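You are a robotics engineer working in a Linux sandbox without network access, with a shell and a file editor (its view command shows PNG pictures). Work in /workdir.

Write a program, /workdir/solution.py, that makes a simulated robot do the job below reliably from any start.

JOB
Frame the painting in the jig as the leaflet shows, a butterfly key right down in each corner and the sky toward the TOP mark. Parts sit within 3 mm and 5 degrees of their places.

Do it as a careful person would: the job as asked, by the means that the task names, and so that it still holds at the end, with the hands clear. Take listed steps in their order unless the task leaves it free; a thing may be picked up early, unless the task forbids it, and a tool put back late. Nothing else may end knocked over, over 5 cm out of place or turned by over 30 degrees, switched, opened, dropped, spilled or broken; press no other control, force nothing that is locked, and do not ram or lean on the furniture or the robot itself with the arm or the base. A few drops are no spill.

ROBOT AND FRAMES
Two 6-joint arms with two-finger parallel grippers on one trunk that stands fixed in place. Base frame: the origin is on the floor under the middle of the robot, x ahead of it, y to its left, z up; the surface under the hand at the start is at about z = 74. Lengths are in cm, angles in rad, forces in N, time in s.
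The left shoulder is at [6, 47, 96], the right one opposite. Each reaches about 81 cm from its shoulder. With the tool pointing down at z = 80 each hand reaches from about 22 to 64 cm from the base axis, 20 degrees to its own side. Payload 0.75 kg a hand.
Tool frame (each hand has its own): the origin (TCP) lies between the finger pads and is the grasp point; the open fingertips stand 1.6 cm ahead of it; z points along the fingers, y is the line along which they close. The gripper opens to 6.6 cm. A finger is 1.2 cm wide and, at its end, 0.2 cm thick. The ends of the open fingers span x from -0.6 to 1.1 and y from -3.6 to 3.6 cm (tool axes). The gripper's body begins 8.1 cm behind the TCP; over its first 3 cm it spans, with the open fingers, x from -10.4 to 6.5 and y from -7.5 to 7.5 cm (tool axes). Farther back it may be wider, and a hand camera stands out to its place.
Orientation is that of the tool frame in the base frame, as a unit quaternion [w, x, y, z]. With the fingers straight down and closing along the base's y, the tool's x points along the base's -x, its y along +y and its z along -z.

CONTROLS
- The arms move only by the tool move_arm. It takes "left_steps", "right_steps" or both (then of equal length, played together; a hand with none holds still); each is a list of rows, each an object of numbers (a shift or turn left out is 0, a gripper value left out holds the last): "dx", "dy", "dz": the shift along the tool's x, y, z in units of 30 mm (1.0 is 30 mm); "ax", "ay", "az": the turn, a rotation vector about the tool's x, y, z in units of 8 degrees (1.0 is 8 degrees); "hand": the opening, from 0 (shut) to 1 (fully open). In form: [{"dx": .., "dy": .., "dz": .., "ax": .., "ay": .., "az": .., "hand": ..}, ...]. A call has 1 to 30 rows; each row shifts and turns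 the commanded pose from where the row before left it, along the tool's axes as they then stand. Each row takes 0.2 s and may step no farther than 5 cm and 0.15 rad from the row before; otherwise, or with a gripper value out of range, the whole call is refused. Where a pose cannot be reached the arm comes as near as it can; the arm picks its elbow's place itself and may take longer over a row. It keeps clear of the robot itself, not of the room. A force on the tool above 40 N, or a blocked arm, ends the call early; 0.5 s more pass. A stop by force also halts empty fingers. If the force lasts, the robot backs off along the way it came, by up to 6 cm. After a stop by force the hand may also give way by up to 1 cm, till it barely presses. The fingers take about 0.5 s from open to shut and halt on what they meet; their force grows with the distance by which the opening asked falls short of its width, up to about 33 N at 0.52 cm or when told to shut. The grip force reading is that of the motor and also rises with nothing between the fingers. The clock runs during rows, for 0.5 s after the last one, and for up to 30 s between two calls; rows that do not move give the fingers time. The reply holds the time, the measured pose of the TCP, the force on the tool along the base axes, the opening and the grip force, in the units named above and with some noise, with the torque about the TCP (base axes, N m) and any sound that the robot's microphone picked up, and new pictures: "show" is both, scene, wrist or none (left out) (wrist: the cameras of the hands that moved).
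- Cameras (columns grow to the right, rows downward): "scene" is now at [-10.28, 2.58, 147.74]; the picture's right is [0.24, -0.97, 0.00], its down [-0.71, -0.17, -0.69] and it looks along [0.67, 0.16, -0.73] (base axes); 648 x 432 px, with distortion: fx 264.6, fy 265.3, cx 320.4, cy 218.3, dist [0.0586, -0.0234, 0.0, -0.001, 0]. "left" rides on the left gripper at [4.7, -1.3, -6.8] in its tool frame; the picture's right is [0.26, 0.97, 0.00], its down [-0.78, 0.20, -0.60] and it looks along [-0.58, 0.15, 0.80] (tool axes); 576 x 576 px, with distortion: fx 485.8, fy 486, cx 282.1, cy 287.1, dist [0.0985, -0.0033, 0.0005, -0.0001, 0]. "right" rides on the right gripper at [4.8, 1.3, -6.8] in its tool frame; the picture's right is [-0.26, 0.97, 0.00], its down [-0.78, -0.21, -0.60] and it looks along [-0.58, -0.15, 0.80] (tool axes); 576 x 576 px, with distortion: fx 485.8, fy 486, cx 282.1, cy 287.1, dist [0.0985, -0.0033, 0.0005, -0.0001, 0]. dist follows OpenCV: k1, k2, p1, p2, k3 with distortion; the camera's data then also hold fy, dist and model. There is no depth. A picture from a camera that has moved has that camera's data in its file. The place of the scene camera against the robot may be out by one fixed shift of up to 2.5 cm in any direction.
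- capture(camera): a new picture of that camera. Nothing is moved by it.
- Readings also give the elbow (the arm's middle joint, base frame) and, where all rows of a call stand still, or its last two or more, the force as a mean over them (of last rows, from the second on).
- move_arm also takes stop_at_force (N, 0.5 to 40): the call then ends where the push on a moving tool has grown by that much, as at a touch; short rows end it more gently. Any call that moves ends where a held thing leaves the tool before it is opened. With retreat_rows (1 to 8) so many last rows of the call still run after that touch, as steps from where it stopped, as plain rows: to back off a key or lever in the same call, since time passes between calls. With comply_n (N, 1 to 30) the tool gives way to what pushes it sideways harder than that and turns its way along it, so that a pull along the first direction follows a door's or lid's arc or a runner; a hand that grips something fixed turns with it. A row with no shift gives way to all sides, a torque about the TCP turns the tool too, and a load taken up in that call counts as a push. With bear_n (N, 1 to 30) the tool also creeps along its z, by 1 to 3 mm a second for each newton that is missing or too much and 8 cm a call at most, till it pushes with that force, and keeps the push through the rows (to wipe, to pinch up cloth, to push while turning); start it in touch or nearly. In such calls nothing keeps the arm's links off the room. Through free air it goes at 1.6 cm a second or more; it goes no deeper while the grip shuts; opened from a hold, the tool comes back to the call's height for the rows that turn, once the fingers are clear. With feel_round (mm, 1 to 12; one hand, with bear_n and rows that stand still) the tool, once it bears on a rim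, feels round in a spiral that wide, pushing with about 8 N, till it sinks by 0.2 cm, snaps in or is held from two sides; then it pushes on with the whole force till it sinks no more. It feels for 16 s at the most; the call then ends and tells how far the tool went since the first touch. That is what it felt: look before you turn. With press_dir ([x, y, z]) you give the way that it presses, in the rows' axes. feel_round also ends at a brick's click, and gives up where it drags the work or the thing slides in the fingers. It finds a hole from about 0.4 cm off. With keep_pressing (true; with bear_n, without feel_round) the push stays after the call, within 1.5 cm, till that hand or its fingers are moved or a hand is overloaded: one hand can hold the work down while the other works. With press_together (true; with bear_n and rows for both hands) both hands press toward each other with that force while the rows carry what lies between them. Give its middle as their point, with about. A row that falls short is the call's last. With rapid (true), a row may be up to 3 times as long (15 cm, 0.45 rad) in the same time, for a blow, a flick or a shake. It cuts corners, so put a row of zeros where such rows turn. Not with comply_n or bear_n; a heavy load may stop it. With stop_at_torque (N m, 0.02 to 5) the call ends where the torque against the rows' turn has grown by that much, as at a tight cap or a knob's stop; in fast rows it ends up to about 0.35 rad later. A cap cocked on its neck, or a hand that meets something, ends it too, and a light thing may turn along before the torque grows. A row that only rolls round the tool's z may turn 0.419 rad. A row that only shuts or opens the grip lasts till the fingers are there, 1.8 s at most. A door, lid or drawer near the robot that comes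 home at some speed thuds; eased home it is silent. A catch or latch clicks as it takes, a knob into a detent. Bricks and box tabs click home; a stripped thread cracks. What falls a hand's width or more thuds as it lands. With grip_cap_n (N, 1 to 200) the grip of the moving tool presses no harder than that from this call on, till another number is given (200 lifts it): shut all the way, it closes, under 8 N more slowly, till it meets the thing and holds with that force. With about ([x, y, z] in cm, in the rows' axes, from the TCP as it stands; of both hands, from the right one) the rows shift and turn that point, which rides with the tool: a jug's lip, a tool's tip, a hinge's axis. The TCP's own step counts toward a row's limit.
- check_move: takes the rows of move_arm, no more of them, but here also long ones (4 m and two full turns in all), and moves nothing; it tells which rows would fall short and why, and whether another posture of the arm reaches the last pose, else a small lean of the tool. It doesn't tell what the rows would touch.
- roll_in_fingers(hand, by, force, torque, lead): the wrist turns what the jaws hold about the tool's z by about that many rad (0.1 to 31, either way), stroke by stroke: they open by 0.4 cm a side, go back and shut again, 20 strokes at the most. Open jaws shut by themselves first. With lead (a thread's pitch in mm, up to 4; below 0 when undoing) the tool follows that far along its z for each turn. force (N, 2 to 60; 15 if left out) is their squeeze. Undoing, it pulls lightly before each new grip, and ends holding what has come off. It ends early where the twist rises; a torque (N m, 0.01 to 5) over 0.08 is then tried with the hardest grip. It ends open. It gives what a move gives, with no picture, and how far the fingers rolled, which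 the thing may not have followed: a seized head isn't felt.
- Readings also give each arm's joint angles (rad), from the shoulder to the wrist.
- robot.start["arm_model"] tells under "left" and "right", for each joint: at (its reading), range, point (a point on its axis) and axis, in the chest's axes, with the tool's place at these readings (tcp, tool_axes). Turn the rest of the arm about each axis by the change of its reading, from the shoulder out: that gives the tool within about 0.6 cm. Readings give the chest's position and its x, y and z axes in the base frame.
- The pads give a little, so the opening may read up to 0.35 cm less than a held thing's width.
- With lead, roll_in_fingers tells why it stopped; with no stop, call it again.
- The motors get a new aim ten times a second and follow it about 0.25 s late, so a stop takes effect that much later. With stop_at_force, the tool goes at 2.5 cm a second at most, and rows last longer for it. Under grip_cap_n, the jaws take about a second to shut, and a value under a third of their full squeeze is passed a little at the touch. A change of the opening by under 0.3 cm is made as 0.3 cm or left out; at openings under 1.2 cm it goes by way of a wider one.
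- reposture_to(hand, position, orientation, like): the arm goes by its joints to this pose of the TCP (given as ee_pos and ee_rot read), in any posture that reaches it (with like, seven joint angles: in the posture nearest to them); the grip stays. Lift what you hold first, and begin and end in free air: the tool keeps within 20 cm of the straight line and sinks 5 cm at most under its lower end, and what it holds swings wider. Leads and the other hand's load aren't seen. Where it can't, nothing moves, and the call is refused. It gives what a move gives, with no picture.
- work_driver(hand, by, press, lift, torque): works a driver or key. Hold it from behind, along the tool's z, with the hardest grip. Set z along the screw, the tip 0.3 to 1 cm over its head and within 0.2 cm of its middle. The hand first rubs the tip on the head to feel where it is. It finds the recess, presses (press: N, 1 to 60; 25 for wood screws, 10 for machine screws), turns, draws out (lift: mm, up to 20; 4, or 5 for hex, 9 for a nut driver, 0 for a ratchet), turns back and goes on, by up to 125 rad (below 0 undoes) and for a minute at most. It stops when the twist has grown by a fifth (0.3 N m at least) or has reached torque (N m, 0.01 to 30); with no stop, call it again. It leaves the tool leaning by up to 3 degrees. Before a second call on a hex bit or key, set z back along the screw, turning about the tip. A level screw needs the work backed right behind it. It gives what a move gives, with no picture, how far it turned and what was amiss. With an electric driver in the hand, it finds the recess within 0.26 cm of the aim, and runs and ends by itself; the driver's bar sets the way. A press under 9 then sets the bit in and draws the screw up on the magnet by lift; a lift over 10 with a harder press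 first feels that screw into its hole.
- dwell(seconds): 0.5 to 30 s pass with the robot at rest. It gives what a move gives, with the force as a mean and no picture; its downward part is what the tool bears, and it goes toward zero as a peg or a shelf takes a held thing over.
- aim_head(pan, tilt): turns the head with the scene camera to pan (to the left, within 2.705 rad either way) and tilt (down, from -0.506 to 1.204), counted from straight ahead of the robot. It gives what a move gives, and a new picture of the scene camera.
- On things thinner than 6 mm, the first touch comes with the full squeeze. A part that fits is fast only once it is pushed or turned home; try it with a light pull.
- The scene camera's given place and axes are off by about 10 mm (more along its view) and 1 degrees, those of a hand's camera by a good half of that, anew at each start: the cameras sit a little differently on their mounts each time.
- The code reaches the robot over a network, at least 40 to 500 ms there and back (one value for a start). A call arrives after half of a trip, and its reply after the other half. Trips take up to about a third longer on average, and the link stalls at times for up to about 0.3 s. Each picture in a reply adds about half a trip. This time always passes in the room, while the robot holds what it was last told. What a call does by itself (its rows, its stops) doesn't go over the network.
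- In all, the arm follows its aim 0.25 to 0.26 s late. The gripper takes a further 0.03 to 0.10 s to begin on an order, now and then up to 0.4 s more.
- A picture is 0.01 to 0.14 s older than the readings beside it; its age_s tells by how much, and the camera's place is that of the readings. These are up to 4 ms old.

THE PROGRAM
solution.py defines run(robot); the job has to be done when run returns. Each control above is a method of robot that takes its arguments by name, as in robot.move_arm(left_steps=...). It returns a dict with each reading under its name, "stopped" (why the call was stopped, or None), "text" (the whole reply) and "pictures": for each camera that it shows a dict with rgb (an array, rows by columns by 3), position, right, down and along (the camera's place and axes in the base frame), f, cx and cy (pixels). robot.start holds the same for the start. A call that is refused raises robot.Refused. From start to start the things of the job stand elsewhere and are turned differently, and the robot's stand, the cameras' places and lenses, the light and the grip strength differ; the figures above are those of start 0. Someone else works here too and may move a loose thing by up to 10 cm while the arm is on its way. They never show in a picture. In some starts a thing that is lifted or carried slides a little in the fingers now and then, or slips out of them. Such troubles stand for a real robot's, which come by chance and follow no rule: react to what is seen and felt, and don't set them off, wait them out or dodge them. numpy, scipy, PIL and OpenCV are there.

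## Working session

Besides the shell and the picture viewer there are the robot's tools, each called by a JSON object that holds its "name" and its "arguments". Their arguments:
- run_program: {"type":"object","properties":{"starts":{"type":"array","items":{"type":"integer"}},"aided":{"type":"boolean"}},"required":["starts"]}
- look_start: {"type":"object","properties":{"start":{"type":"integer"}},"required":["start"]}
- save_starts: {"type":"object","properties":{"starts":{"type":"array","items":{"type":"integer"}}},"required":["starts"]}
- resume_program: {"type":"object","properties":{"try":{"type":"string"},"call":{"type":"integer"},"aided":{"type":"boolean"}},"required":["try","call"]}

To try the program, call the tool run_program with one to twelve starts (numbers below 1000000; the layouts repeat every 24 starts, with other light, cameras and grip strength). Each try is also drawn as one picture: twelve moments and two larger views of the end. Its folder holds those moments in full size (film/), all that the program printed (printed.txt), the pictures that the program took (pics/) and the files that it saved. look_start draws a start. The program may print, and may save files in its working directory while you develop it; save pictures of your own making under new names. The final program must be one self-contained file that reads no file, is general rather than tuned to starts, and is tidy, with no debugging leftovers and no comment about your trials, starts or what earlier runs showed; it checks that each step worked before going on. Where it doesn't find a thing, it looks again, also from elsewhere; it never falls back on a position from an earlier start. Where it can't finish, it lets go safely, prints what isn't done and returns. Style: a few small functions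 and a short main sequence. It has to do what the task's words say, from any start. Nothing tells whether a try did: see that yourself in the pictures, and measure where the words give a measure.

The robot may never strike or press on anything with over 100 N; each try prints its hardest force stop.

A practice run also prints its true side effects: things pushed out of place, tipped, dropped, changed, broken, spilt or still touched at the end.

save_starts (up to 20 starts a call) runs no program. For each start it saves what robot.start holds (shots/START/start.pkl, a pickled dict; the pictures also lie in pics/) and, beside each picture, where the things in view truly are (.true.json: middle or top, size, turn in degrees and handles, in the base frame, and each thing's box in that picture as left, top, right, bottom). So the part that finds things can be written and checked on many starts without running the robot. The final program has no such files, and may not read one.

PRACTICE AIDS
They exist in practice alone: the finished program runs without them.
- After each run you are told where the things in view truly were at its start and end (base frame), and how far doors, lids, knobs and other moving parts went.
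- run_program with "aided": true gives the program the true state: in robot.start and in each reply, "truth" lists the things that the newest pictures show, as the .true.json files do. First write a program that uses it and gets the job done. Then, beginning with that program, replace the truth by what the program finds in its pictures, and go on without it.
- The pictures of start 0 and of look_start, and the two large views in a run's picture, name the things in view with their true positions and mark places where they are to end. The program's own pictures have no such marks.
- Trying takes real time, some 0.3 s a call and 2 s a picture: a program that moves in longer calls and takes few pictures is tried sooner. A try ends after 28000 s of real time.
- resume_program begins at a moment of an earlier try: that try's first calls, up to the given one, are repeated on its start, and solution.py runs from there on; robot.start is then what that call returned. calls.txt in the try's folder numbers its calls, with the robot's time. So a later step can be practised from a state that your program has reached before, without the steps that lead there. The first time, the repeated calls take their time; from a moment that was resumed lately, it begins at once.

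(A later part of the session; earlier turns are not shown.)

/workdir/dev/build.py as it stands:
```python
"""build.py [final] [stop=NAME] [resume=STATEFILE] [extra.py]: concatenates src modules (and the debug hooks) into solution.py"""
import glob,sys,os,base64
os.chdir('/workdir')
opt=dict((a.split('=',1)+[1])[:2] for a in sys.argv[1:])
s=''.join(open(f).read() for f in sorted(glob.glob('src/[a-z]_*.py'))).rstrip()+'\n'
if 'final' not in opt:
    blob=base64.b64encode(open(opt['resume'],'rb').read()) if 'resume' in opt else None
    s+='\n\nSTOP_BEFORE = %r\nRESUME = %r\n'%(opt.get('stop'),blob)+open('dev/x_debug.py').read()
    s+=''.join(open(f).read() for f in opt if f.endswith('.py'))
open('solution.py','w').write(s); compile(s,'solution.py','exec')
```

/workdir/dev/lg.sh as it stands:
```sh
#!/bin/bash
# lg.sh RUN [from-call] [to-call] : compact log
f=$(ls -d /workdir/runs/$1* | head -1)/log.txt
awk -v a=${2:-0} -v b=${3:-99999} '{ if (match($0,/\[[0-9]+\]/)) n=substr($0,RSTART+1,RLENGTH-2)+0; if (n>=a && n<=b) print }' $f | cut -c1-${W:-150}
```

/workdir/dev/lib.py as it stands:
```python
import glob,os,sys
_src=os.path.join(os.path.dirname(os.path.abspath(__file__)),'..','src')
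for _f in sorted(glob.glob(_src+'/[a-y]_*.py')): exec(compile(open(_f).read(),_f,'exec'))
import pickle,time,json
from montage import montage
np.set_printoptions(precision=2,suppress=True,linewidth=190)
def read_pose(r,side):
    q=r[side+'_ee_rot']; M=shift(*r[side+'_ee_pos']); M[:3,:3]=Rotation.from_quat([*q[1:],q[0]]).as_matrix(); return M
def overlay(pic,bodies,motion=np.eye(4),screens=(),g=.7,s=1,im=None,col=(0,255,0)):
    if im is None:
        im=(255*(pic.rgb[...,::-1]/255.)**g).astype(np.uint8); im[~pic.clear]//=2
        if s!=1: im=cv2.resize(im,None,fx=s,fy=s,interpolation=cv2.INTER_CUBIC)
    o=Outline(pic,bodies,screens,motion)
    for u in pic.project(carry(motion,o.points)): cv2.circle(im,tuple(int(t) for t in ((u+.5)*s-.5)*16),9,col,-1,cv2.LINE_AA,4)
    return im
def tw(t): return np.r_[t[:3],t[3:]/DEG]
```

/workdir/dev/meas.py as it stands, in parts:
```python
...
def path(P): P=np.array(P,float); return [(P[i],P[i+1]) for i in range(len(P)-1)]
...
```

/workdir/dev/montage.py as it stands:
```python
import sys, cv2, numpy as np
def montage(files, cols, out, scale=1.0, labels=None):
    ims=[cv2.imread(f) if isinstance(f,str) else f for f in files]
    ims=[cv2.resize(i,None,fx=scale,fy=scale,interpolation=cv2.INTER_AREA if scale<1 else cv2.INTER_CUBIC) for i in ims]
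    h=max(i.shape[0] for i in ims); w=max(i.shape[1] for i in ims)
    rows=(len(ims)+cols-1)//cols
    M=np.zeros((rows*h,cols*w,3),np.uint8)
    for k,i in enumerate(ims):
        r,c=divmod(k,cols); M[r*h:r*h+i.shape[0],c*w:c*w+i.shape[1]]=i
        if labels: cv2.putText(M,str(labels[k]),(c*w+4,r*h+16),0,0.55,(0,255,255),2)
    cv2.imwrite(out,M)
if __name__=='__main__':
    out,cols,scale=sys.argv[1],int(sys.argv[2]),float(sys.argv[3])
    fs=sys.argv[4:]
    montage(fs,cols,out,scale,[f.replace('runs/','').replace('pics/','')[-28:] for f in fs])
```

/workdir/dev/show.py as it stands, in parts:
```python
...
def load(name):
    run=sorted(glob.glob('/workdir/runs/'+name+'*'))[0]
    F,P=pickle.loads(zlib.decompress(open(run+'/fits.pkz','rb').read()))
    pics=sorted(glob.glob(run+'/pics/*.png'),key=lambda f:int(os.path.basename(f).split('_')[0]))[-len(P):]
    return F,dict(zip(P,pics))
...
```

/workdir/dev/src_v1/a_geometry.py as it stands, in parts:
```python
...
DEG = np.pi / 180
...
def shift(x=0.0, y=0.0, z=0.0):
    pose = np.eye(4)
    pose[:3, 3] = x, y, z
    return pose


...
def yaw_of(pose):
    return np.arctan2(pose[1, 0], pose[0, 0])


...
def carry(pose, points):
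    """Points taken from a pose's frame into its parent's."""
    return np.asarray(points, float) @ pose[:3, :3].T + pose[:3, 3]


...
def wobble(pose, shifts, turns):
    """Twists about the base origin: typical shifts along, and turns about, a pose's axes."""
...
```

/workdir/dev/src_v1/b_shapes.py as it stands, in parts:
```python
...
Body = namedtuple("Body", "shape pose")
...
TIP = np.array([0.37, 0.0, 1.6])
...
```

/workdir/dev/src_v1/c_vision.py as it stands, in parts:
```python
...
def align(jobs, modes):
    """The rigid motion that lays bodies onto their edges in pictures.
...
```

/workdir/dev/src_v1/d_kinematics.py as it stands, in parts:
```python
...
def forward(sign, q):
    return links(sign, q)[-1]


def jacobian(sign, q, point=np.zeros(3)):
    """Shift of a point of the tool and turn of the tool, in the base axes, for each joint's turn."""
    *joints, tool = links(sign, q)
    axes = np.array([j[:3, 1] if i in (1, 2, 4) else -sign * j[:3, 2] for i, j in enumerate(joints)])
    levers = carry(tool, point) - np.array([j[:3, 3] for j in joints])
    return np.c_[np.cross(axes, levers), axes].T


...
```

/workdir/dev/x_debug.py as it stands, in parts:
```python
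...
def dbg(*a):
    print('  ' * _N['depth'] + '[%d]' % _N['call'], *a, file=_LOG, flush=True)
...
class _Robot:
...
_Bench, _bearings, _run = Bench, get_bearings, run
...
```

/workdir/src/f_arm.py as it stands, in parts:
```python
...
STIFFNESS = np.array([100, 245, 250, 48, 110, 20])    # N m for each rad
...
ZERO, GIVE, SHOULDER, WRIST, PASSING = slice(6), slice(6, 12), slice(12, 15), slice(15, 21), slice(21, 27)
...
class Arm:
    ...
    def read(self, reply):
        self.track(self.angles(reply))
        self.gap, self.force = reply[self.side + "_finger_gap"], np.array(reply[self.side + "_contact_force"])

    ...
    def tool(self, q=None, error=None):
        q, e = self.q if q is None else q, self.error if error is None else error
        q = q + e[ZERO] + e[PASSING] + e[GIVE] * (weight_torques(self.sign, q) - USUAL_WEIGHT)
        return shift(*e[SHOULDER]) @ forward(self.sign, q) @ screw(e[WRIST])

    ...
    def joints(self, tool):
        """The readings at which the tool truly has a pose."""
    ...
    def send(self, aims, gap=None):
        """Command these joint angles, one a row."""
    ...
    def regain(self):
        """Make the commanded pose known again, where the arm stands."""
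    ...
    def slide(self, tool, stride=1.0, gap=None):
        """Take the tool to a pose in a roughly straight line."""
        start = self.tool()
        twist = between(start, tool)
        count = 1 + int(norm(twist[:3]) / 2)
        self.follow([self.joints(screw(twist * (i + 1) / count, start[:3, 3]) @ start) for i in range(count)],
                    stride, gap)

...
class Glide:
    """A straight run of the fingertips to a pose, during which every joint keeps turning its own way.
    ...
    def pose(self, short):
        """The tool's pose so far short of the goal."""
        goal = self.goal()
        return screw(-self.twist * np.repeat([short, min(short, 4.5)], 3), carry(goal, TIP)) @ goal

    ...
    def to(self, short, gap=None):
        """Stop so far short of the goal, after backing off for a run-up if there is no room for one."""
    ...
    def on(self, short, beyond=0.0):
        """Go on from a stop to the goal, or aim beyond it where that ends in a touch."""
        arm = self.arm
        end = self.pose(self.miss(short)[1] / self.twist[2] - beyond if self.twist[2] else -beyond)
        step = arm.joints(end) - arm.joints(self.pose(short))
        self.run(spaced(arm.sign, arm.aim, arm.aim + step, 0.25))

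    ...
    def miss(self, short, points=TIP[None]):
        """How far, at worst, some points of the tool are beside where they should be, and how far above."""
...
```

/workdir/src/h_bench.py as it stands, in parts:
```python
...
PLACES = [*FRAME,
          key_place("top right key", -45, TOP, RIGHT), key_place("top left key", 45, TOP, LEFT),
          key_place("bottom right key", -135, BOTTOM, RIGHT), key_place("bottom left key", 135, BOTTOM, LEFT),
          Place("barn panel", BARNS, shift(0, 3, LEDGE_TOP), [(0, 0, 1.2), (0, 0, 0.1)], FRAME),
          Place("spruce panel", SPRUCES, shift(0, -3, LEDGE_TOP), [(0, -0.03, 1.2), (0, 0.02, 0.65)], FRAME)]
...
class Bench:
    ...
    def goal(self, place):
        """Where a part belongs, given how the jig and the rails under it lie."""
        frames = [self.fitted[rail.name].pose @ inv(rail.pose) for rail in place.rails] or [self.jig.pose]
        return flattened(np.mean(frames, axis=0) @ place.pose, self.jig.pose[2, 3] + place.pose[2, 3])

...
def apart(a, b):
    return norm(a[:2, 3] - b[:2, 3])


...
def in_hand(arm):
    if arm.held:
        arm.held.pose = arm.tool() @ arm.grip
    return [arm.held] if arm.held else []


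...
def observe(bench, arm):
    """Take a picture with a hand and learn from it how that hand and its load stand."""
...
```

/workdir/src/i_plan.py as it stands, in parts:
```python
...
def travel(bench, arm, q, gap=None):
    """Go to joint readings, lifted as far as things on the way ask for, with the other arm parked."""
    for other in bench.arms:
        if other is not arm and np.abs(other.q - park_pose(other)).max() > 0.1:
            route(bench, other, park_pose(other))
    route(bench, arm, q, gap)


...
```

View /workdir/dev/m.png

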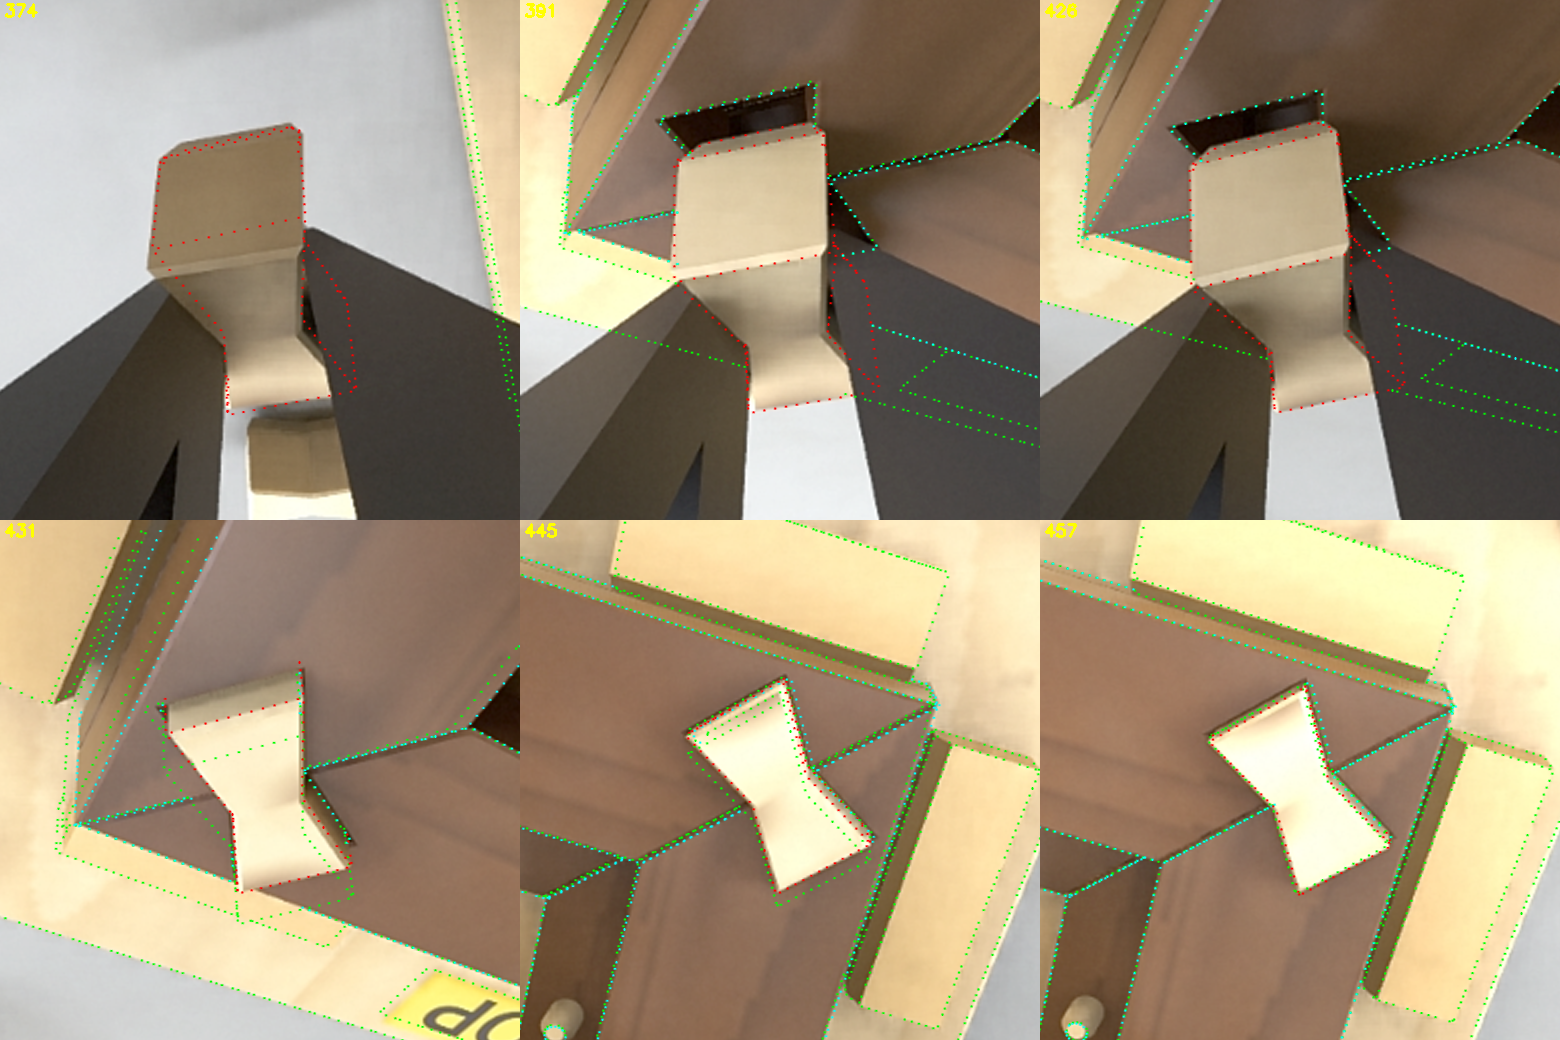

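```bash
cd /workdir; f=$(ls shots/0/pics/*scene*.true.json shots/0/*scene*.true.json 2>/dev/null | head -1); python3 -c "
import json,sys
for t in json.load(open('$f'))['things']: print(t)
" | cut -c1-260 | head -24; ls runs/021_start12; ls runs/021_start12/pics | head -5;  W=170 dev/lg.sh 021 275 320 | grep -v "align R " | head -70
```

```text
{'name': 'walnut rail', 'centre': [42.6, 14.7, 74.9], 'size': [18.1, 4.3, 1.8], 'yaw': 0.0, 'tilt': 0, 'foot_top_z': [74.0, 75.8], 'box': [316, 234, 337, 279]}
{'name': 'butterfly key', 'centre': [67.1, -17.8, 74.8], 'size': [2.2, 1.3, 1.6], 'yaw': -158.0, 'tilt': 0, 'foot_top_z': [74.0, 75.6]}
{'name': 'walnut rail', 'centre': [45.8, 22.2, 74.9], 'size': [18.1, 4.3, 1.8], 'yaw': 8.0, 'tilt': 0, 'foot_top_z': [74.0, 75.8], 'box': [299, 222, 316, 265]}
{'name': 'butterfly key', 'centre': [67.2, -22.9, 74.8], 'size': [2.2, 1.3, 1.6], 'yaw': -89.0, 'tilt': 0, 'foot_top_z': [74.0, 75.6], 'box': [436, 222, 443, 227]}
{'name': 'walnut rail', 'centre': [43.6, 33.9, 74.9], 'size': [18.1, 4.3, 1.8], 'yaw': 155.0, 'tilt': 0, 'foot_top_z': [74.0, 75.8], 'box': [248, 221, 287, 253]}
{'name': 'butterfly key', 'centre': [62.4, -32.1, 74.8], 'size': [2.2, 1.3, 1.6], 'yaw': -107.0, 'tilt': 0, 'foot_top_z': [74.0, 75.6], 'box': [462, 235, 471, 243]}
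{'name': 'walnut rail', 'centre': [62.1, 29.5, 74.9], 'size': [18.1, 4.3, 1.8], 'yaw': -85.0, 'tilt': 0, 'foot_top_z': [74.0, 75.8], 'box': [278, 201, 323, 215]}
{'name': 'butterfly key', 'centre': [51.7, -38.0, 74.8], 'size': [2.2, 1.3, 1.6], 'yaw': -20.0, 'tilt': 0, 'foot_top_z': [74.0, 75.6], 'box': [486, 263, 494, 273]}
{'name': 'barn panel', 'centre': [43.3, -30.9, 75.0], 'size': [5.8, 11.9, 2.0], 'yaw': -162.0, 'tilt': 0, 'foot_top_z': [74.0, 76.0], 'box': [446, 274, 495, 297]}
{'name': 'spruce panel', 'centre': [49.5, -17.6, 75.0], 'size': [5.8, 11.9, 2.0], 'yaw': -101.0, 'tilt': 0, 'foot_top_z': [74.0, 76.0], 'box': [411, 241, 437, 278]}
{'name': 'floor slat', 'centre': [45.7, 44.3, 74.7], 'size': [17.1, 3.0, 1.4], 'yaw': -1.0, 'tilt': 0, 'foot_top_z': [74.0, 75.4], 'box': [233, 212, 263, 249]}
{'name': 'floor slat', 'centre': [45.7, 50.9, 74.7], 'size': [17.1, 3.0, 1.4], 'yaw': 1.0, 'tilt': 0, 'foot_top_z': [74.0, 75.4], 'box': [217, 208, 246, 245]}
{'name': 'carrier end', 'centre': [61.0, 50.5, 81.5], 'size': [2.8, 13.6, 15.0], 'yaw': -180.0, 'tilt': 0, 'foot_top_z': [74.0, 89.0], 'box': [233, 169, 269, 205]}
{'name': 'floor slat', 'centre': [45.7, 57.5, 74.7], 'size': [17.1, 3.0, 1.4], 'yaw': 0.0, 'tilt': 0, 'foot_top_z': [74.0, 75.4], 'box': [199, 204, 231, 241]}
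calls.txt
film
film.png
fits.pkz
log.txt
pics
printed.txt
solution.py
state_279.pkz
317_left.json
317_left.png
319_left.json
319_left.png
321_right.json
[279] #### fill top right key t=0 real=3
[279] inspect [54.  -7.4 74.7]
  [280] =route l q[-0.15 -0.52  2.19  0.    1.47 -0.15] miss [3. 6. 0. 2. 2. 8.]
  [281] =route r q[ 0.88  0.86  0.97 -0.53  1.16 -1.69] miss [-6. -6.  1.  8.  7. -6.]
  [282] =align JRRRR pic282 s0.62 n805 d[0.26 0.07 0.01] r[-1.4  0.3  0.2]
  [282] =spot barn panel 0.08@41,-11,-60 0.05@42,-4,45 0.02@48,-5,-30 0.02@46,-9,-90
  [282] =spot spruce panel 0.10@40,-9,45 0.04@44,-12,-30 0.02@47,-9,-75 0.02@64,-3,-15
  [282] =spot rail 0.33@46,-10,160 0.31@52,-0,180 0.30@43,-7,-170 0.24@57,-7,50
  [282] =spot key 0.45@58,-3,0 0.34@53,-7,0 0.32@46,-4,0 0.29@65,-2,0
    [282] =align K pic282 s0.21 n81 d[ 0.37  1.23 -0.  ] r[-0.  -0.  17.4]
    [282] =align K pic282 s0.72 n82 d[0.65 0.69 0.05] r[ 0.   0.  23.2]
    [282] =align K pic282 s0.72 n82 d[0.65 0.69 0.05] r[ 0.  -0.  -6.8]
    [282] =align K pic282 s0.73 n86 d[0.65 0.69 0.05] r[ -0.   -0.  -36.8]
    [282] =align K pic282 s0.33 n86 d[ 0.66 -0.24  0.01] r[-0.   0.   7.6]
    [282] =align K pic282 s0.35 n82 d[ 0.66 -0.23  0.  ] r[  0.    0.  -21.6]
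    [282] =stands_out False in 0.33 (0.02) out 0.03
  [282] =check_part False (58.00 -2.80 74.00 y0.0 t0.0)
[282] =inspect b?[ 33.2 -25.2] s?[ 35.2 -13.2] k?[ 49.6 -18.8] k?[ 52.6 -26.4] k?[47.  52.4]
[282] inspect [ 49.6 -18.8  74.7]
  [283] =route r q[ 0.82  0.6   1.46 -0.58  1.11 -1.31] miss [ -3. -10.   3.   8.  -0.  -7.]
  [284] =align JRRRR pic284 s0.75 n67 d[-0.03 -0.05 -0.09] r[-0.2  0.  -0. ]
  [284] =spot barn panel 0.10@36,-17,45 0.08@45,-16,165 0.06@41,-10,-120 0.05@42,-20,120
  [284] =spot spruce panel 0.15@37,-13,165 0.10@36,-18,-135 0.08@45,-17,150 0.07@40,-9,105
  [284] =spot rail 0.38@36,-15,-150 0.33@42,-19,150 0.29@56,-10,110 0.29@38,-11,-70
  [284] =spot key 0.94@49,-19,0 0.66@53,-26,0 0.53@41,-17,0 0.46@41,-14,0
    [284] =align K pic284 s0.27 n73 d[0.84 0.35 0.01] r[-0.   0.  -6.8]
    [284] =align K pic284 s0.26 n73 d[-0.61  0.22 -0.01] r[ 0.   0.  11.8]
    [284] =align K pic284 s0.71 n74 d[ 0.06 -0.12  0.02] r[-0.   0.1  9.6]
    [284] =align K pic284 s0.72 n69 d[ 0.07 -0.12  0.01] r[  0.    0.1 -20.2]
    [284] =align K pic284 s0.21 n71 d[0.19 0.99 0.  ] r[ -0.    0.  -20.5]
    [284] =align K pic284 s0.35 n71 d[ 0.34 -0.99  0.01] r[ 0.  -0.1 -1.7]
    [284] =stands_out True in 0.71 (0.17) out 0.08
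  [284] =check_part True (49.47 -18.92 74.00 y69.8 t0.0)
    [284] =align K pic284 s0.37 n85 d[-0.85  0.28  0.01] r[ -0.  -0. -13.]
    [284] =align K pic284 s0.18 n98 d[-3.57  1.47  0.06] r[-0.   0.3  4. ]
    [284] =align K pic284 s0.34 n83 d[-0.13  0.7  -0.01] r[ 0.  -0.  10.1]
    [284] =align K pic284 s0.35 n84 d[-0.25  0.69  0.02] r[ -0.1   0.  -10.4]
    [284] =align K pic284 s0.27 n81 d[-0.1   0.74  0.02] r[ -0.1  -0.1 -27.9]
    [284] =align K pic284 s0.37 n84 d[-0.85  0.27  0.01] r[-0.  -0.  16.8]
  [284] =check_part False (40.60 -16.60 74.00 y0.0 t0.0)
    [284] =align K pic284 s0.34 n85 d[-1.44 -2.09  0.05] r[ -0.1   0.  -11.2]
    [284] =align K pic284 s0.21 n108 d[-5.27 -0.69  0.08] r[-0.   0.5 11.7]
    [284] =align K pic284 s0.35 n84 d[-0.74 -1.71  0.02] r[ 0.   0.  10.4]
    [284] =align K pic284 s0.35 n84 d[-0.83 -1.71  0.03] r[-0.1  0.  -9.4]
    [284] =align K pic284 s0.16 n88 d[0.52 2.51 0.  ] r[-0.  0. -7.]
    [284] =align K pic284 s0.35 n86 d[-1.42 -2.11  0.03] r[-0.   0.  18.5]
  [284] =check_part False (41.20 -14.20 74.00 y0.0 t0.0)
[284] =inspect b?[ 33.2 -25.2] k?[ 52.6 -26.4] k?[47.  52.4] k[ 49.5 -18.9] s?[ 35.2 -13.2]
[284] inspect [ 52.6 -26.4  74.7]
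  [285] =route r q[ 0.67  0.63  1.4  -0.54  1.23 -1.16] miss [ 1. -4. -0. -1.  1. -2.]
  [286] =align JRRRR pic286 s0.00 n0 d[0. 0. 0.] r[0. 0. 0.]
  [286] =spot barn panel 0.06@41,-18,45 0.05@43,-22,-45 0.04@52,-24,-45 0.03@54,-17,15
  [286] =spot spruce panel 0.06@41,-22,-90 0.04@45,-20,-45 0.04@54,-22,-45 0.03@47,-15,135
  [286] =spot rail 0.33@61,-20,90 0.29@52,-31,-170 0.27@44,-20,-10 0.25@49,-29,-130
  [286] =spot key 1.07@49,-19,0 0.81@40,-17,0 0.61@52,-26,0 0.32@59,-23,0
    [286] =align K pic286 s0.32 n77 d[-0.63  0.01 -0.02] r[ 0.1  0.1 -5.5]
    [286] =align K pic286 s0.20 n76 d[-0.27  0.9   0.02] r[0.  0.  2.3]
    [286] =align K pic286 s0.71 n75 d[ 0.15  0.51 -0.02] r[0.2 0.1 9.4]
    [286] =align K pic286 s0.72 n73 d[ 0.15  0.5  -0.01] r[  0.2   0.1 -20.4]
    [286] =align K pic286 s0.22 n77 d[-0.45  0.27  0.  ] r[ -0.    0.1 -15. ]
    [286] =align K pic286 s0.33 n74 d[ 0.43 -0.38 -0.03] r[ 0.1 -0.1 -2.5]
    [286] =stands_out True in 0.99 (0.34) out 0.00
  [286] =check_part True (49.55 -18.90 74.00 y69.6 t0.0)
    [286] =align K pic286 s0.28 n71 d[1.06 0.25 0.  ] r[  0.1  -0.  -15.7]
    [286] =align K pic286 s0.72 n73 d[ 0.19 -0.09  0.  ] r[ 0.   0.1 29.3]
    [286] =align K pic286 s0.73 n69 d[ 0.19 -0.09  0.  ] r[ 0.1  0.1 -0.3]
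    [286] =align K pic286 s0.72 n71 d[ 0.19 -0.09  0.01] r[  0.1   0.1 -30.2]
    [286] =align K pic286 s0.31 n73 d[ 0.3  -1.   -0.01] r[ 0.1 -0.1 17.5]
    [286] =align K pic286 s0.30 n72 d[ 0.31 -0.99 -0.  ] r[  0.   -0.1 -10.6]
    [286] =stands_out True in 0.17 (0.05) out 0.04
```

```bash
cd /workdir; W=170 dev/lg.sh 021 287 312 | grep -v "align R \|spot" | head -60; python3 - <<'E'
import sys; sys.path.insert(0,'dev')
from lib import *
import zlib
st=pickle.loads(zlib.decompress(open('runs/021_start12/state_279.pkz','rb').read()))
for a in st['arms']:
    e=a['error']; sd=np.sqrt(np.diag(a['doubt']))
    print(a['side'],'zero',e[ZERO]/DEG,'give',e[GIVE]/DEG,sd[GIVE]/DEG,'sh',e[SHOULDER],'wr',e[WRIST][:3],e[WRIST][3:]/DEG)
E
```

```text
  [287] =route r q[ 0.42  0.45  1.79  0.42  0.68 -1.04] miss [-2. -5.  4.  8.  3. -7.]
  [288] =align JRRRR pic288 s0.70 n390 d[ 0.25 -0.35  0.01] r[ 0.1 -0.3 -0.2]
    [288] =align K pic288 s0.67 n94 d[-0.15 -0.04  0.04] r[-0.  -0.   0.4]
    [288] =stands_out True in 0.71 (0.28) out 0.07
  [288] =check_part True (49.41 -18.93 74.00 y70.0 t0.0)
  [290] =to r 4.0 off [ 0.18 -0.21 -0.2 ] [-0.5 -0.3  0.1] F[-3. -2.  1.]
  [291] =align JRRRR pic291 s0.71 n397 d[ 0.02 -0.08  0.03] r[-0.   0.  -0.1]
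    [291] =align K pic291 s0.64 n120 d[-0.01 -0.01  0.06] r[-0.  -0.  -0.1]
    [291] =stands_out True in 0.97 (0.34) out 0.09
  [291] =check_part True (49.40 -18.91 74.00 y69.8 t0.0)
  [293] =to r 1.4 off [-0.02  0.06 -0.02] [-0.1  0.1 -0.3] F[-3. -3.  1.]
  [293] on r 1.4 off [-0.02  0.06 -0.02] [-0.1  0.1 -0.3] F[-3. -3.  1.]
  [294] =on r 0.0 off [ 0.02 -0.04 -0.04] [-0.   0.2 -0.3] F[-4. -4.  1.]
  [295] =fingers_to 0.00 -> 1.01
[296] put top right key (48.79 -0.16 75.80 y44.4 t0.0)
  [297] =align K pic297 s0.64 n72 d[ 0.04 -0.04  0.14] r[-2.3 -0.2  1.6]
  [297] =align JRRRR pic297 s0.00 n0 d[0. 0. 0.] r[0. 0. 0.]
  [298] =route r q[ 0.87  0.87  1.01 -0.07  0.87  0.22] miss [-4. -1. -6.  1.  6.  1.]
  [299] =align K pic299 s0.72 n71 d[-0.02 -0.02  0.  ] r[-0.5 -0.2  0.2]
  [299] =align JRRRR pic299 s0.53 n819 d[ 0.11  0.25 -0.05] r[ 0.3 -0.5  0.1]
  [300] =to r 2.1 off [-0.01  0.11 -0.34] [ 0.  -0.1  0.3] F[-0.  1.  2.]
  [301] =align K pic301 s0.79 n72 d[ 0.   -0.01  0.  ] r[-0.3 -0.2 -0.1]
  [301] =align JRRRR pic301 s0.57 n709 d[ 0.02  0.03 -0.02] r[-0.3  0.  -0.2]
  [302] =to r 0.9 off [-0.04 -0.01 -0.04] [-0.3 -0.3  0.1] F[1. 2. 3.]
  [303] =align K pic303 s0.83 n73 d[-0.01 -0.01  0.01] r[-0.2 -0.1 -0.1]
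  [303] =align JRRRR pic303 s0.55 n666 d[ 0.02 -0.02 -0.04] r[-0.2  0.  -0.1]
  [303] on r 0.9 off [-0.04 -0.05 -0.05] [-0.6 -0.5  0.1] F[1. 2. 3.]
  [304] =on r 0.0 off [0.15 0.19 0.84] [ 0.  -0.8  0. ] F[-0. -0.  6.]
  [306] =to r 0.9 off [-0.08  0.05  0.14] [0.1 0.2 0.1] F[1. 2. 2.]
  [307] =align K pic307 s0.82 n72 d[-0.   -0.01 -0.01] r[-0.5  0.3 -0. ]
  [307] =align JRRRR pic307 s0.42 n675 d[ 0.01 -0.03  0.08] r[-0.5  0.2 -0.1]
  [309] =to r 0.9 off [ 0.04 -0.04 -0.09] [-0.   0.2 -0. ] F[1. 2. 3.]
  [310] =align K pic310 s0.83 n71 d[-0.   -0.01  0.  ] r[-0.2 -0.1 -0.1]
  [310] =align JRRRR pic310 s0.42 n666 d[0.05 0.07 0.04] r[ 0.1  0.2 -0.3]
  [312] =to r 0.9 off [0.04 0.02 0.09] [ 0.2 -0.2 -0.1] F[-1.  0.  2.]
left zero [0.34 0.04 0.45 0.08 1.3  1.18] give [0.   0.02 0.2  0.33 0.12 0.  ] [0.   0.03 0.11 0.49 0.41 0.  ] sh [ 2.02 -0.34  0.06] wr [-0.04 -0.02 -0.02] [ 0.05  0.19 -0.04]
right zero [ 0.44  0.   -0.07 -0.43  1.29 -2.19] give [ 0.   -0.06 -0.   -0.04  0.16  0.  ] [0.   0.08 0.4  0.92 0.99 0.  ] sh [ 1.79 -0.5   0.01] wr [-0.04  0.07  0.  ] [-0.05 -0.04 -0.08]
```

```bash
cd /workdir; cat > dev/x_keytest.py <<'E'


def check_grip(arm, picture):
    if not hasattr(arm.held, 'taken'): arm.held.taken = arm.grip.copy()
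    held = Body(arm.held.shape, arm.tool() @ arm.held.taken)
    pinch = arm.tool() @ shift(TIP[0], 0, 1.2)
    modes = wobble(pinch, [0.1, 0.06, 0.06], np.array([1, 2, 1]) * DEG)
    fit = align([(picture, [held], [])], modes)
    arm.grip = inv(arm.tool()) @ fit.motion @ held.pose

def _report(bench, arm, place, tag):
    before = arm.tool(); saved = (arm.error.copy(), arm.doubt.copy())
    observe(bench, arm)
    rel = inv(bench.goal(place)) @ in_hand(arm)[0].pose
    tr = [(t['name'][:3], t['centre'], t['yaw'], t['tilt']) for t in (_ST.get('truth') or []) if t['name'] == 'butterfly key' and t['centre'][2] > 75.5]
    dbg('REPORT', tag, 'rel', rel[:3, 3], (Rotation.from_matrix(rel[:3, :3]).as_rotvec() / DEG).round(1), 'flex', carry(arm.tool(), TIP) - carry(before, TIP), 'F', arm.force.round(0), tr)
    return saved

def put(bench, arm, place):
    first, last = np.array(place.way)
    observe(bench, arm)
    bias = np.zeros(3)
    glide = Glide(arm, lambda: bench.goal(place) @ shift(*last + bias) @ inv(arm.grip), bench.goal(place)[:3, :3] @ (last - first))
    hover, corners = norm(last - first), np.concatenate(arm.held.shape.solids)
    travel(bench, arm, arm.joints(glide.pose(hover + 3.3)))
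    observe(bench, arm)
    glide.to(hover + 1.2)
    observe(bench, arm)
    for mode, ox, oy in TRIALS:
        bias[:2] = ox, oy
        for attempt in range(6):
            glide.to(hover)
            if glide.miss(hover)[0] < 0.1: observe(bench, arm)
            if glide.miss(hover)[0] < 0.06 + 0.01 * attempt: break
        _report(bench, arm, place, 'hover %s %.2f %.2f' % (mode, ox, oy))
        if mode == 'a':
            glide.on(hover)
        elif mode == 'b':
            glide.on(hover, -0.5)
            rest, push = arm.aim, -0.01 * 16 * jacobian(arm.sign, arm.q, carry(arm.grip, [0, 0, 0]))[2] / STIFFNESS
            arm.send([rest + share * push for share in (0.15, 0.3, 0.45, 0.6, 0.8, 1, 1, 1)])
        else:
            glide.on(hover, -0.6)
            down = forward(arm.sign, arm.aim)[:3, :3].T @ arm.tool()[:3, :3] @ forward(arm.sign, arm.q)[:3, :3].T @ [0, 0, -1]
            down = arm.tool()[:3, :3].T @ [0, 0, -1]
            t0 = _ST['reply']['clock']
            reply = arm.robot.move_arm(**{arm.side + '_steps': [{}] * 3}, bear_n=12, feel_round=3, press_dir=down.tolist(), show='none')
            arm.read(reply); dbg('FEEL', reply['clock'] - t0, reply['stopped'], reply['text'][:600].replace('\n', '|'))
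        saved = _report(bench, arm, place, 'down')
        arm.error, arm.doubt = saved
        if mode == 'c':
            reply = arm.robot.move_arm(**{arm.side + '_steps': [dict(zip(('dx', 'dy', 'dz'), (-down / 3).tolist()))] * 4}, show='none')
            arm.read(reply); arm.regain()
        else:
            arm.slide(glide.pose(hover + 1))
    raise SystemExit

def run(robot):
    _ST['t0'] = time.time(); r = _Robot(robot)
    try: _run(r)
    except SystemExit: pass
    except Exception: traceback.print_exc(file=sys.stdout); traceback.print_exc(file=_LOG)
    import zlib; open('fits.pkz', 'wb').write(zlib.compress(pickle.dumps((_FITS, _PICS))))

TRIALS = [('a', 0, 0), ('b', 0, 0), ('c', 0, 0), ('b', 0.12, 0), ('b', -0.12, 0), ('b', 0, 0.12), ('b', 0, -0.12), ('c', 0.2, 0), ('c', -0.2, 0), ('c', 0, 0.2), ('c', 0, -0.2)]
E
python3 dev/build.py resume=runs/014_start12/state_275.pkz dev/x_keytest.py
```

```text
(no output)
```

{"name": "resume_program", "arguments": {"try": "014_start12", "call": 275, "aided": true}}

```text
start 12: the program ran to its end; ended at 691 s after 147 calls; force stops 0; side effects: fr key1 is still touched; picture: runs/022_start12/film.png
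truly, at the start (base frame, cm): walnut rail middle [30.1, 24.8, 74.9], turned 8.0 degrees; butterfly key middle [57.7, -1.5, 74.8], turned 54.0 degrees; walnut rail middle [29.5, 35.1, 74.9], turned 14.0 degrees; butterfly key middle [48.6, -18.4, 74.8], turned -110.0 degrees; walnut rail middle [36.3, 47.3, 74.9], turned 5.0 degrees; butterfly key middle [52.7, -7.0, 74.8], turned 71.0 degrees; walnut rail middle [49.0, 31.3, 74.9], turned -124.0 degrees; butterfly key middle [51.7, -26.0, 74.8], turned 60.0 degrees; barn panel middle [32.5, -25.0, 75.0], turned -44.0 degrees; spruce panel middle [34.6, -12.6, 75.0], turned -102.0 degrees; floor slat middle [30.7, 54.3, 74.7], turned -1.0 degrees; floor slat middle [30.7, 60.9, 74.7], turned 1.0 degrees; carrier end middle [46.0, 60.5, 81.5], turned -180.0 degrees; floor slat middle [30.7, 67.5, 74.7], turned 0.0 degrees
truly, at the end (base frame, cm): walnut rail middle [47.1, 7.9, 76.1], turned 90.0 degrees; butterfly key middle [57.7, -1.5, 74.8], turned 54.0 degrees; walnut rail middle [40.3, 15.0, 76.1], turned 180.0 degrees; butterfly key middle [47.4, 0.0, 78.9], turned -136.0 degrees; walnut rail middle [39.8, 1.0, 76.1], turned 0.0 degrees; butterfly key middle [52.7, -7.0, 74.8], turned 71.0 degrees; walnut rail middle [33.2, 8.3, 76.1], turned -90.0 degrees; butterfly key middle [51.7, -26.0, 74.8], turned 60.0 degrees; barn panel middle [32.5, -25.0, 75.0], turned -44.0 degrees; spruce panel middle [34.6, -12.6, 75.0], turned -102.0 degrees; frame leaflet middle [73.1, 10.5, 87.3], turned -87.0 degrees; floor slat middle [30.7, 54.3, 74.7], turned -1.0 degrees; floor slat middle [30.7, 60.9, 74.7], turned 1.0 degrees; carrier end middle [46.0, 60.5, 81.5], turned -180.0 degrees; floor slat middle [30.7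, 67.5, 74.7], turned 0.0 degrees; bit holder middle [26.7, 75.5, 74.8], turned 0.0 degrees
```

```bash
cd /workdir; W=330 dev/lg.sh 022 295 | grep "REPORT\|FEEL\|STOP\|Trace\|Error\|SOUND" | sed 's/np.float64//g'
```

```text
[309] REPORT hover a 0.00 0.00 rel [-0.05 -0.    1.33] [-0.6  0.6 -0. ] flex [-0.01 -0.01 -0.02] F [0. 1. 1.] [('but', [47.8, 0.4, 77.9], -135.0, 3)]
[311] REPORT down rel [0.05 0.05 0.87] [0.3 0.5 0.2] flex [-0.04 -0.04 -0.1 ] F [-1. -1.  6.] [('but', [47.9, 0.5, 77.5], -135.0, 3)]
[318] REPORT hover b 0.00 0.00 rel [-0.01 -0.02  1.36] [-0.3 -0.4 -0.2] flex [-0.01 -0.03 -0.04] F [0. 2. 2.] [('but', [47.7, 0.4, 77.8], -135.0, 3)]
[321] REPORT down rel [-0.15  0.01  0.45] [ 0.4 -0.5  0.3] flex [-0.04  0.    0.02] F [ 2.  2. 16.] [('but', [47.6, 0.3, 77.0], -135.0, 2)]
[325] REPORT hover c 0.00 0.00 rel [-0.06 -0.06  1.35] [-0.5  0.8  0. ] flex [-0.01 -0.03 -0.05] F [0. 0. 3.] [('but', [47.8, 0.4, 77.9], -135.0, 2)]
[327] FEEL 17.899999999999977 None clock: 516.8|left_ee_pos: [25.74, 50.18, 102.11]|left_ee_rot: [0.002, 0.002, 1.0, 0.001]|left_contact_force: [0.6, 0.1, -0.2]|left_mean force: [0.11, -0.07, -0.03]|left_ft_torque: [0.03, -0.01, 0.03]|left_finger_gap: 6.6|left_finger_force: 0.1|left_joint angles: [-0.159, -0.527, 0.0, 2.192, -0.
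[328] REPORT down rel [0.13 0.   0.22] [-0.3 -0.1 -1.2] flex [-0.13  0.06 -0.23] F [-7. -9. 12.] [('but', [47.9, 0.6, 77.0], -136.0, 3)]
[339] REPORT hover b 0.12 0.00 rel [0.11 0.01 1.32] [-0.5  0.3 -0.1] flex [ 0.01  0.01 -0.01] F [1. 1. 2.] [('but', [47.7, 0.5, 77.8], -135.0, 3)]
[342] REPORT down rel [0.25 0.01 1.29] [-0.3  0.1  0.2] flex [-0.05 -0.03 -0.  ] F [ 1.  0. 21.] [('but', [47.8, 0.6, 77.8], -135.0, 3)]
[347] REPORT hover b -0.12 0.00 rel [-0.13 -0.03  1.29] [-0.   0.5 -0.8] flex [ 0.01  0.01 -0.01] F [1. 1. 2.] [('but', [47.6, 0.3, 77.8], -136.0, 3)]
[350] REPORT down rel [-0.01 -0.04  1.23] [-0.3  0.4 -0.1] flex [ 0.02 -0.02  0.01] F [-0.  2. 20.] [('but', [47.7, 0.3, 77.8], -136.0, 4)]
[358] REPORT hover b 0.00 0.12 rel [0.02 0.08 1.3 ] [-0.5  0.1 -0.2] flex [-0.01 -0.03 -0.05] F [0. 2. 2.] [('but', [47.6, 0.4, 77.8], -135.0, 4)]
[361] REPORT down rel [0.13 0.08 1.24] [-0.1 -0.9  0.1] flex [-0.05 -0.   -0.02] F [ 0.  1. 20.] [('but', [47.7, 0.5, 77.8], -135.0, 5)]
[368] REPORT hover b 0.00 -0.12 rel [-0.08 -0.1   1.37] [-0.2  0.3  0. ] flex [-0.   -0.02 -0.04] F [-0.  0.  1.] [('but', [47.7, 0.3, 77.9], -135.0, 4)]
[371] REPORT down rel [ 0.02 -0.14  1.21] [-0.2  0.   0.2] flex [ 0.01 -0.02 -0.  ] F [-2. -0. 20.] [('but', [47.8, 0.3, 77.8], -135.0, 4)]
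[378] REPORT hover c 0.20 0.00 rel [ 0.17 -0.05  1.26] [-0.2  0.2 -0.4] flex [-0.   -0.04 -0.01] F [1. 0. 1.] [('but', [47.9, 0.5, 77.8], -135.0, 4)]
[380] FEEL 17.5 None clock: 613.2|left_ee_pos: [25.74, 50.18, 102.12]|left_ee_rot: [0.002, 0.002, 1.0, 0.001]|left_contact_force: [0.7, -0.3, 0.8]|left_mean force: [0.04, -0.03, -0.01]|left_ft_torque: [0.02, -0.01, -0.02]|left_finger_gap: 6.6|left_finger_force: 0.1|left_joint angles: [-0.159, -0.527, 0.0, 2.192, -0.002, 1.471, -
[381] REPORT down rel [ 0.28 -0.16  1.06] [ 0.1 -2.2 -1.4] flex [-0.03  0.   -0.14] F [ -8. -10.  11.] [('but', [48.0, 0.5, 77.8], -136.0, 5)]
[390] REPORT hover c -0.20 0.00 rel [-0.27 -0.04  1.35] [-0.5  0.2 -0.1] flex [-0.01 -0.03 -0.04] F [0. 0. 2.] [('but', [47.4, 0.2, 77.9], -136.0, 6)]
[392] STOP stopped in row 3 (right hand): it sank and bears again, or is held from two sides; the commanded pose is now the measured one clock: 631.8|left_ee_pos: [25.74, 50.18, 102.12]|left_ee_rot: [0.002, 0.002, 1.0, 0.001]|left_contact_force: [0.5, 0.2, -0.6]|left_mean force: [-0.28, -0.03, 0.07]|left_ft_torque: [-0.03, -0.02
[392] FEEL 3.3999999999999773 stopped in row 3 (right hand): it sank and bears again, or is held from two sides; the commanded pose is now the measured one clock: 631.8|left_ee_pos: [25.74, 50.18, 102.12]|left_ee_rot: [0.002, 0.002, 1.0, 0.001]|left_contact_force: [0.5, 0.2, -0.6]|left_mean force: [-0.28, -0.03, 0.07]|left_ft_to
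[393] REPORT down rel [ 0.23 -0.01  0.51] [-0.1 -2.  -0.1] flex [ 0.02 -0.02  0.02] F [0. 0. 5.] [('but', [47.7, 0.5, 77.0], -136.0, 6)]
[405] REPORT hover c 0.00 0.20 rel [0.03 0.24 1.39] [-0.2  0.1 -0.3] flex [-0.   -0.03 -0.05] F [1. 1. 1.] [('but', [47.4, 0.6, 77.9], -136.0, 6)]
[407] STOP stopped in row 3 (right hand): it sank and bears again, or is held from two sides; the commanded pose is now the measured one clock: 656.4|left_ee_pos: [25.74, 50.18, 102.12]|left_ee_rot: [0.002, 0.003, 1.0, 0.001]|left_contact_force: [0.2, 0.9, -0.3]|left_mean force: [0.07, -0.16, -0.15]|left_ft_torque: [0.0, 0.0, 0.
[407] FEEL 5.100000000000023 stopped in row 3 (right hand): it sank and bears again, or is held from two sides; the commanded pose is now the measured one clock: 656.4|left_ee_pos: [25.74, 50.18, 102.12]|left_ee_rot: [0.002, 0.003, 1.0, 0.001]|left_contact_force: [0.2, 0.9, -0.3]|left_mean force: [0.07, -0.16, -0.15]|left_ft_tor
[408] REPORT down rel [-0.09  0.06  0.54] [ 0.4 -1.3 -0.1] flex [-0.01 -0.03  0.03] F [1. 1. 4.] [('but', [47.4, 0.4, 77.0], -136.0, 3)]
[417] REPORT hover c 0.00 -0.20 rel [ 0.08 -0.19  1.24] [-0.2  0.2 -0.2] flex [0.02 0.02 0.01] F [2. 1. 4.] [('but', [47.8, 0.3, 77.8], -136.0, 4)]
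[419] FEEL 17.40000000000009 None clock: 687.7|left_ee_pos: [25.74, 50.18, 102.12]|left_ee_rot: [0.002, 0.003, 1.0, 0.001]|left_contact_force: [-0.2, 0.2, -0.1]|left_mean force: [0.02, 0.03, -0.03]|left_ft_torque: [0.01, 0.01, 0.01]|left_finger_gap: 6.6|left_finger_force: 0.1|left_joint angles: [-0.159, -0.527, 0.0, 2.192, -0.00
[420] REPORT down rel [ 0.52 -0.18  1.  ] [ 0.  -1.7 -1.6] flex [-0.05  0.01 -0.21] F [-3. -5.  9.] [('but', [48.0, 0.6, 77.8], -137.0, 4)]
```

```bash
cd /workdir; cat > dev/t_halves.py <<'E'
import sys; sys.path.insert(0,'/workdir/dev')
from show import *
F,files=load(sys.argv[1]); place=[p for p in PLACES if p.name==sys.argv[2]][0]
for c in map(int,sys.argv[3:]):
    fits=[f for f in F if f[0]==c]; J=[f for f in fits if f[3][0][0]=='J'][0]; jig=J[3][0][1]; goal=jig@place.pose
    out=[]
    for f in fits:
        if [n for n,_ in f[3]]==['R']:
            P=f[6][0]@f[3][0][1]; r=min(FRAME,key=lambda r:apart(jig@r.pose,P))
            if r in place.rails:
                d=inv(goal)@P@inv(r.pose)@place.pose; out.append('%s %s y%.1f s%.2f'%(r.name[0],d[:2,3],yaw_of(d)/DEG,f[6][1]))
    print(c,out)
E
sed -i 's/if r in place.rails/if r.name in [x.name for x in place.rails]/' dev/t_halves.py; W=330 dev/lg.sh 022 295 312 | grep "align" | cut -c1-110 | head -20; python3 dev/t_halves.py 022 "top right key" 299 301 309 311 318 321 325 328 339 347 358 368 378 390 405 417;  python3 dev/show.py 022 299 301 339 342 347 350 c=130 s=2 w=K cols=3 o=KR
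```

```text
[297] =align K pic297 s0.61 n71 d[-0.01  0.04  0.11] r[-2.1  0.5  1.2]
[297] =align JRRRR pic297 s0.00 n0 d[0. 0. 0.] r[0. 0. 0.]
[299] =align K pic299 s0.63 n63 d[0.04 0.02 0.04] r[-2.3  1.8  0.1]
[299] =align JRRRR pic299 s0.56 n806 d[ 0.11  0.25 -0.08] r[-0.4 -0.4 -0.4]
[299] =align R pic299 s0.69 n349 d[-0.01  0.04  0.  ] r[0. 0. 0.]
[299] =align R pic299 s0.78 n143 d[-0.02 -0.    0.  ] r[0.  0.  0.2]
[301] =align K pic301 s0.67 n67 d[0.02 0.01 0.05] r[-2.5  1.8  0. ]
[301] =align JRRRR pic301 s0.59 n704 d[ 0.03  0.04 -0.05] r[-0.1 -0.1 -0.1]
[301] =align R pic301 s0.65 n250 d[0. 0. 0.] r[ 0.   0.  -0.1]
[301] =align R pic301 s0.76 n172 d[-0.  0.  0.] r[ 0.  0. -0.]
[305] =align K pic305 s0.75 n63 d[0.02 0.   0.06] r[-2.5  1.9 -0. ]
[305] =align JRRRR pic305 s0.56 n675 d[ 0.02  0.03 -0.  ] r[-0.1 -0.1 -0.1]
[305] =align R pic305 s0.61 n202 d[0. 0. 0.] r[ 0.  0. -0.]
[305] =align R pic305 s0.76 n182 d[-0.  0.  0.] r[ 0.  0. -0.]
[308] =align K pic308 s0.75 n65 d[ 0.01 -0.    0.06] r[-2.4  1.8  0.1]
[308] =align JRRRR pic308 s0.57 n690 d[ 0.01 -0.01 -0.04] r[-0. -0. -0.]
[308] =align R pic308 s0.61 n200 d[0. 0. 0.] r[ 0.  0. -0.]
[308] =align R pic308 s0.74 n188 d[0. 0. 0.] r[ 0.  0. -0.]
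[309] =align K pic309 s0.73 n66 d[0.01 0.   0.06] r[-2.5  1.8 -0.1]
[309] =align JRRRR pic309 s0.56 n688 d[-0.    0.01 -0.01] r[-0. -0. -0.]
299 ['t [ 0.02 -0.06] y0.1 s0.69', 'r [-0.11  0.03] y-0.3 s0.78']
301 ['t [ 0.02 -0.05] y0.0 s0.65', 'r [-0.11  0.03] y-0.3 s0.76']
309 ['t [ 0.02 -0.05] y0.0 s0.61', 'r [-0.11  0.03] y-0.3 s0.75']
311 ['t [-0.    0.01] y-0.0 s0.54', 'r [-0.08  0.06] y0.4 s0.67']
318 ['t [-0.09 -0.02] y-0.4 s0.63', 'r [-0.11  0.1 ] y0.8 s0.61']
321 ['t [-0.08  0.01] y-0.6 s0.66', 'r [-0.12  0.07] y0.2 s0.59']
325 ['t [-0.11  0.01] y-0.6 s0.59', 'r [-0.11  0.06] y0.4 s0.57']
328 ['t [0.07 0.11] y-0.1 s0.59', 'r [-0.1   0.21] y0.6 s0.46']
339 ['t [-0.11 -0.06] y-0.1 s0.70', 'r [-0.27  0.33] y-0.1 s0.70']
347 ['t [-0.1  -0.07] y0.2 s0.73', 'r [-0.28  0.33] y-0.1 s0.73']
358 ['t [-0.11 -0.08] y0.2 s0.74', 'r [-0.24  0.3 ] y0.0 s0.68']
368 ['t [-0.03 -0.07] y0.5 s0.69', 'r [-0.27  0.32] y0.0 s0.74']
378 ['t [-0.06 -0.1 ] y0.6 s0.70', 'r [-0.24  0.27] y0.3 s0.71']
390 ['t [-0.08  0.11] y-0.8 s0.69', 'r [-0.24  0.28] y0.1 s0.72']
405 ['t [-0.09  0.1 ] y-0.7 s0.63', 'r [-0.15  0.15] y-0.5 s0.57']
417 []
```

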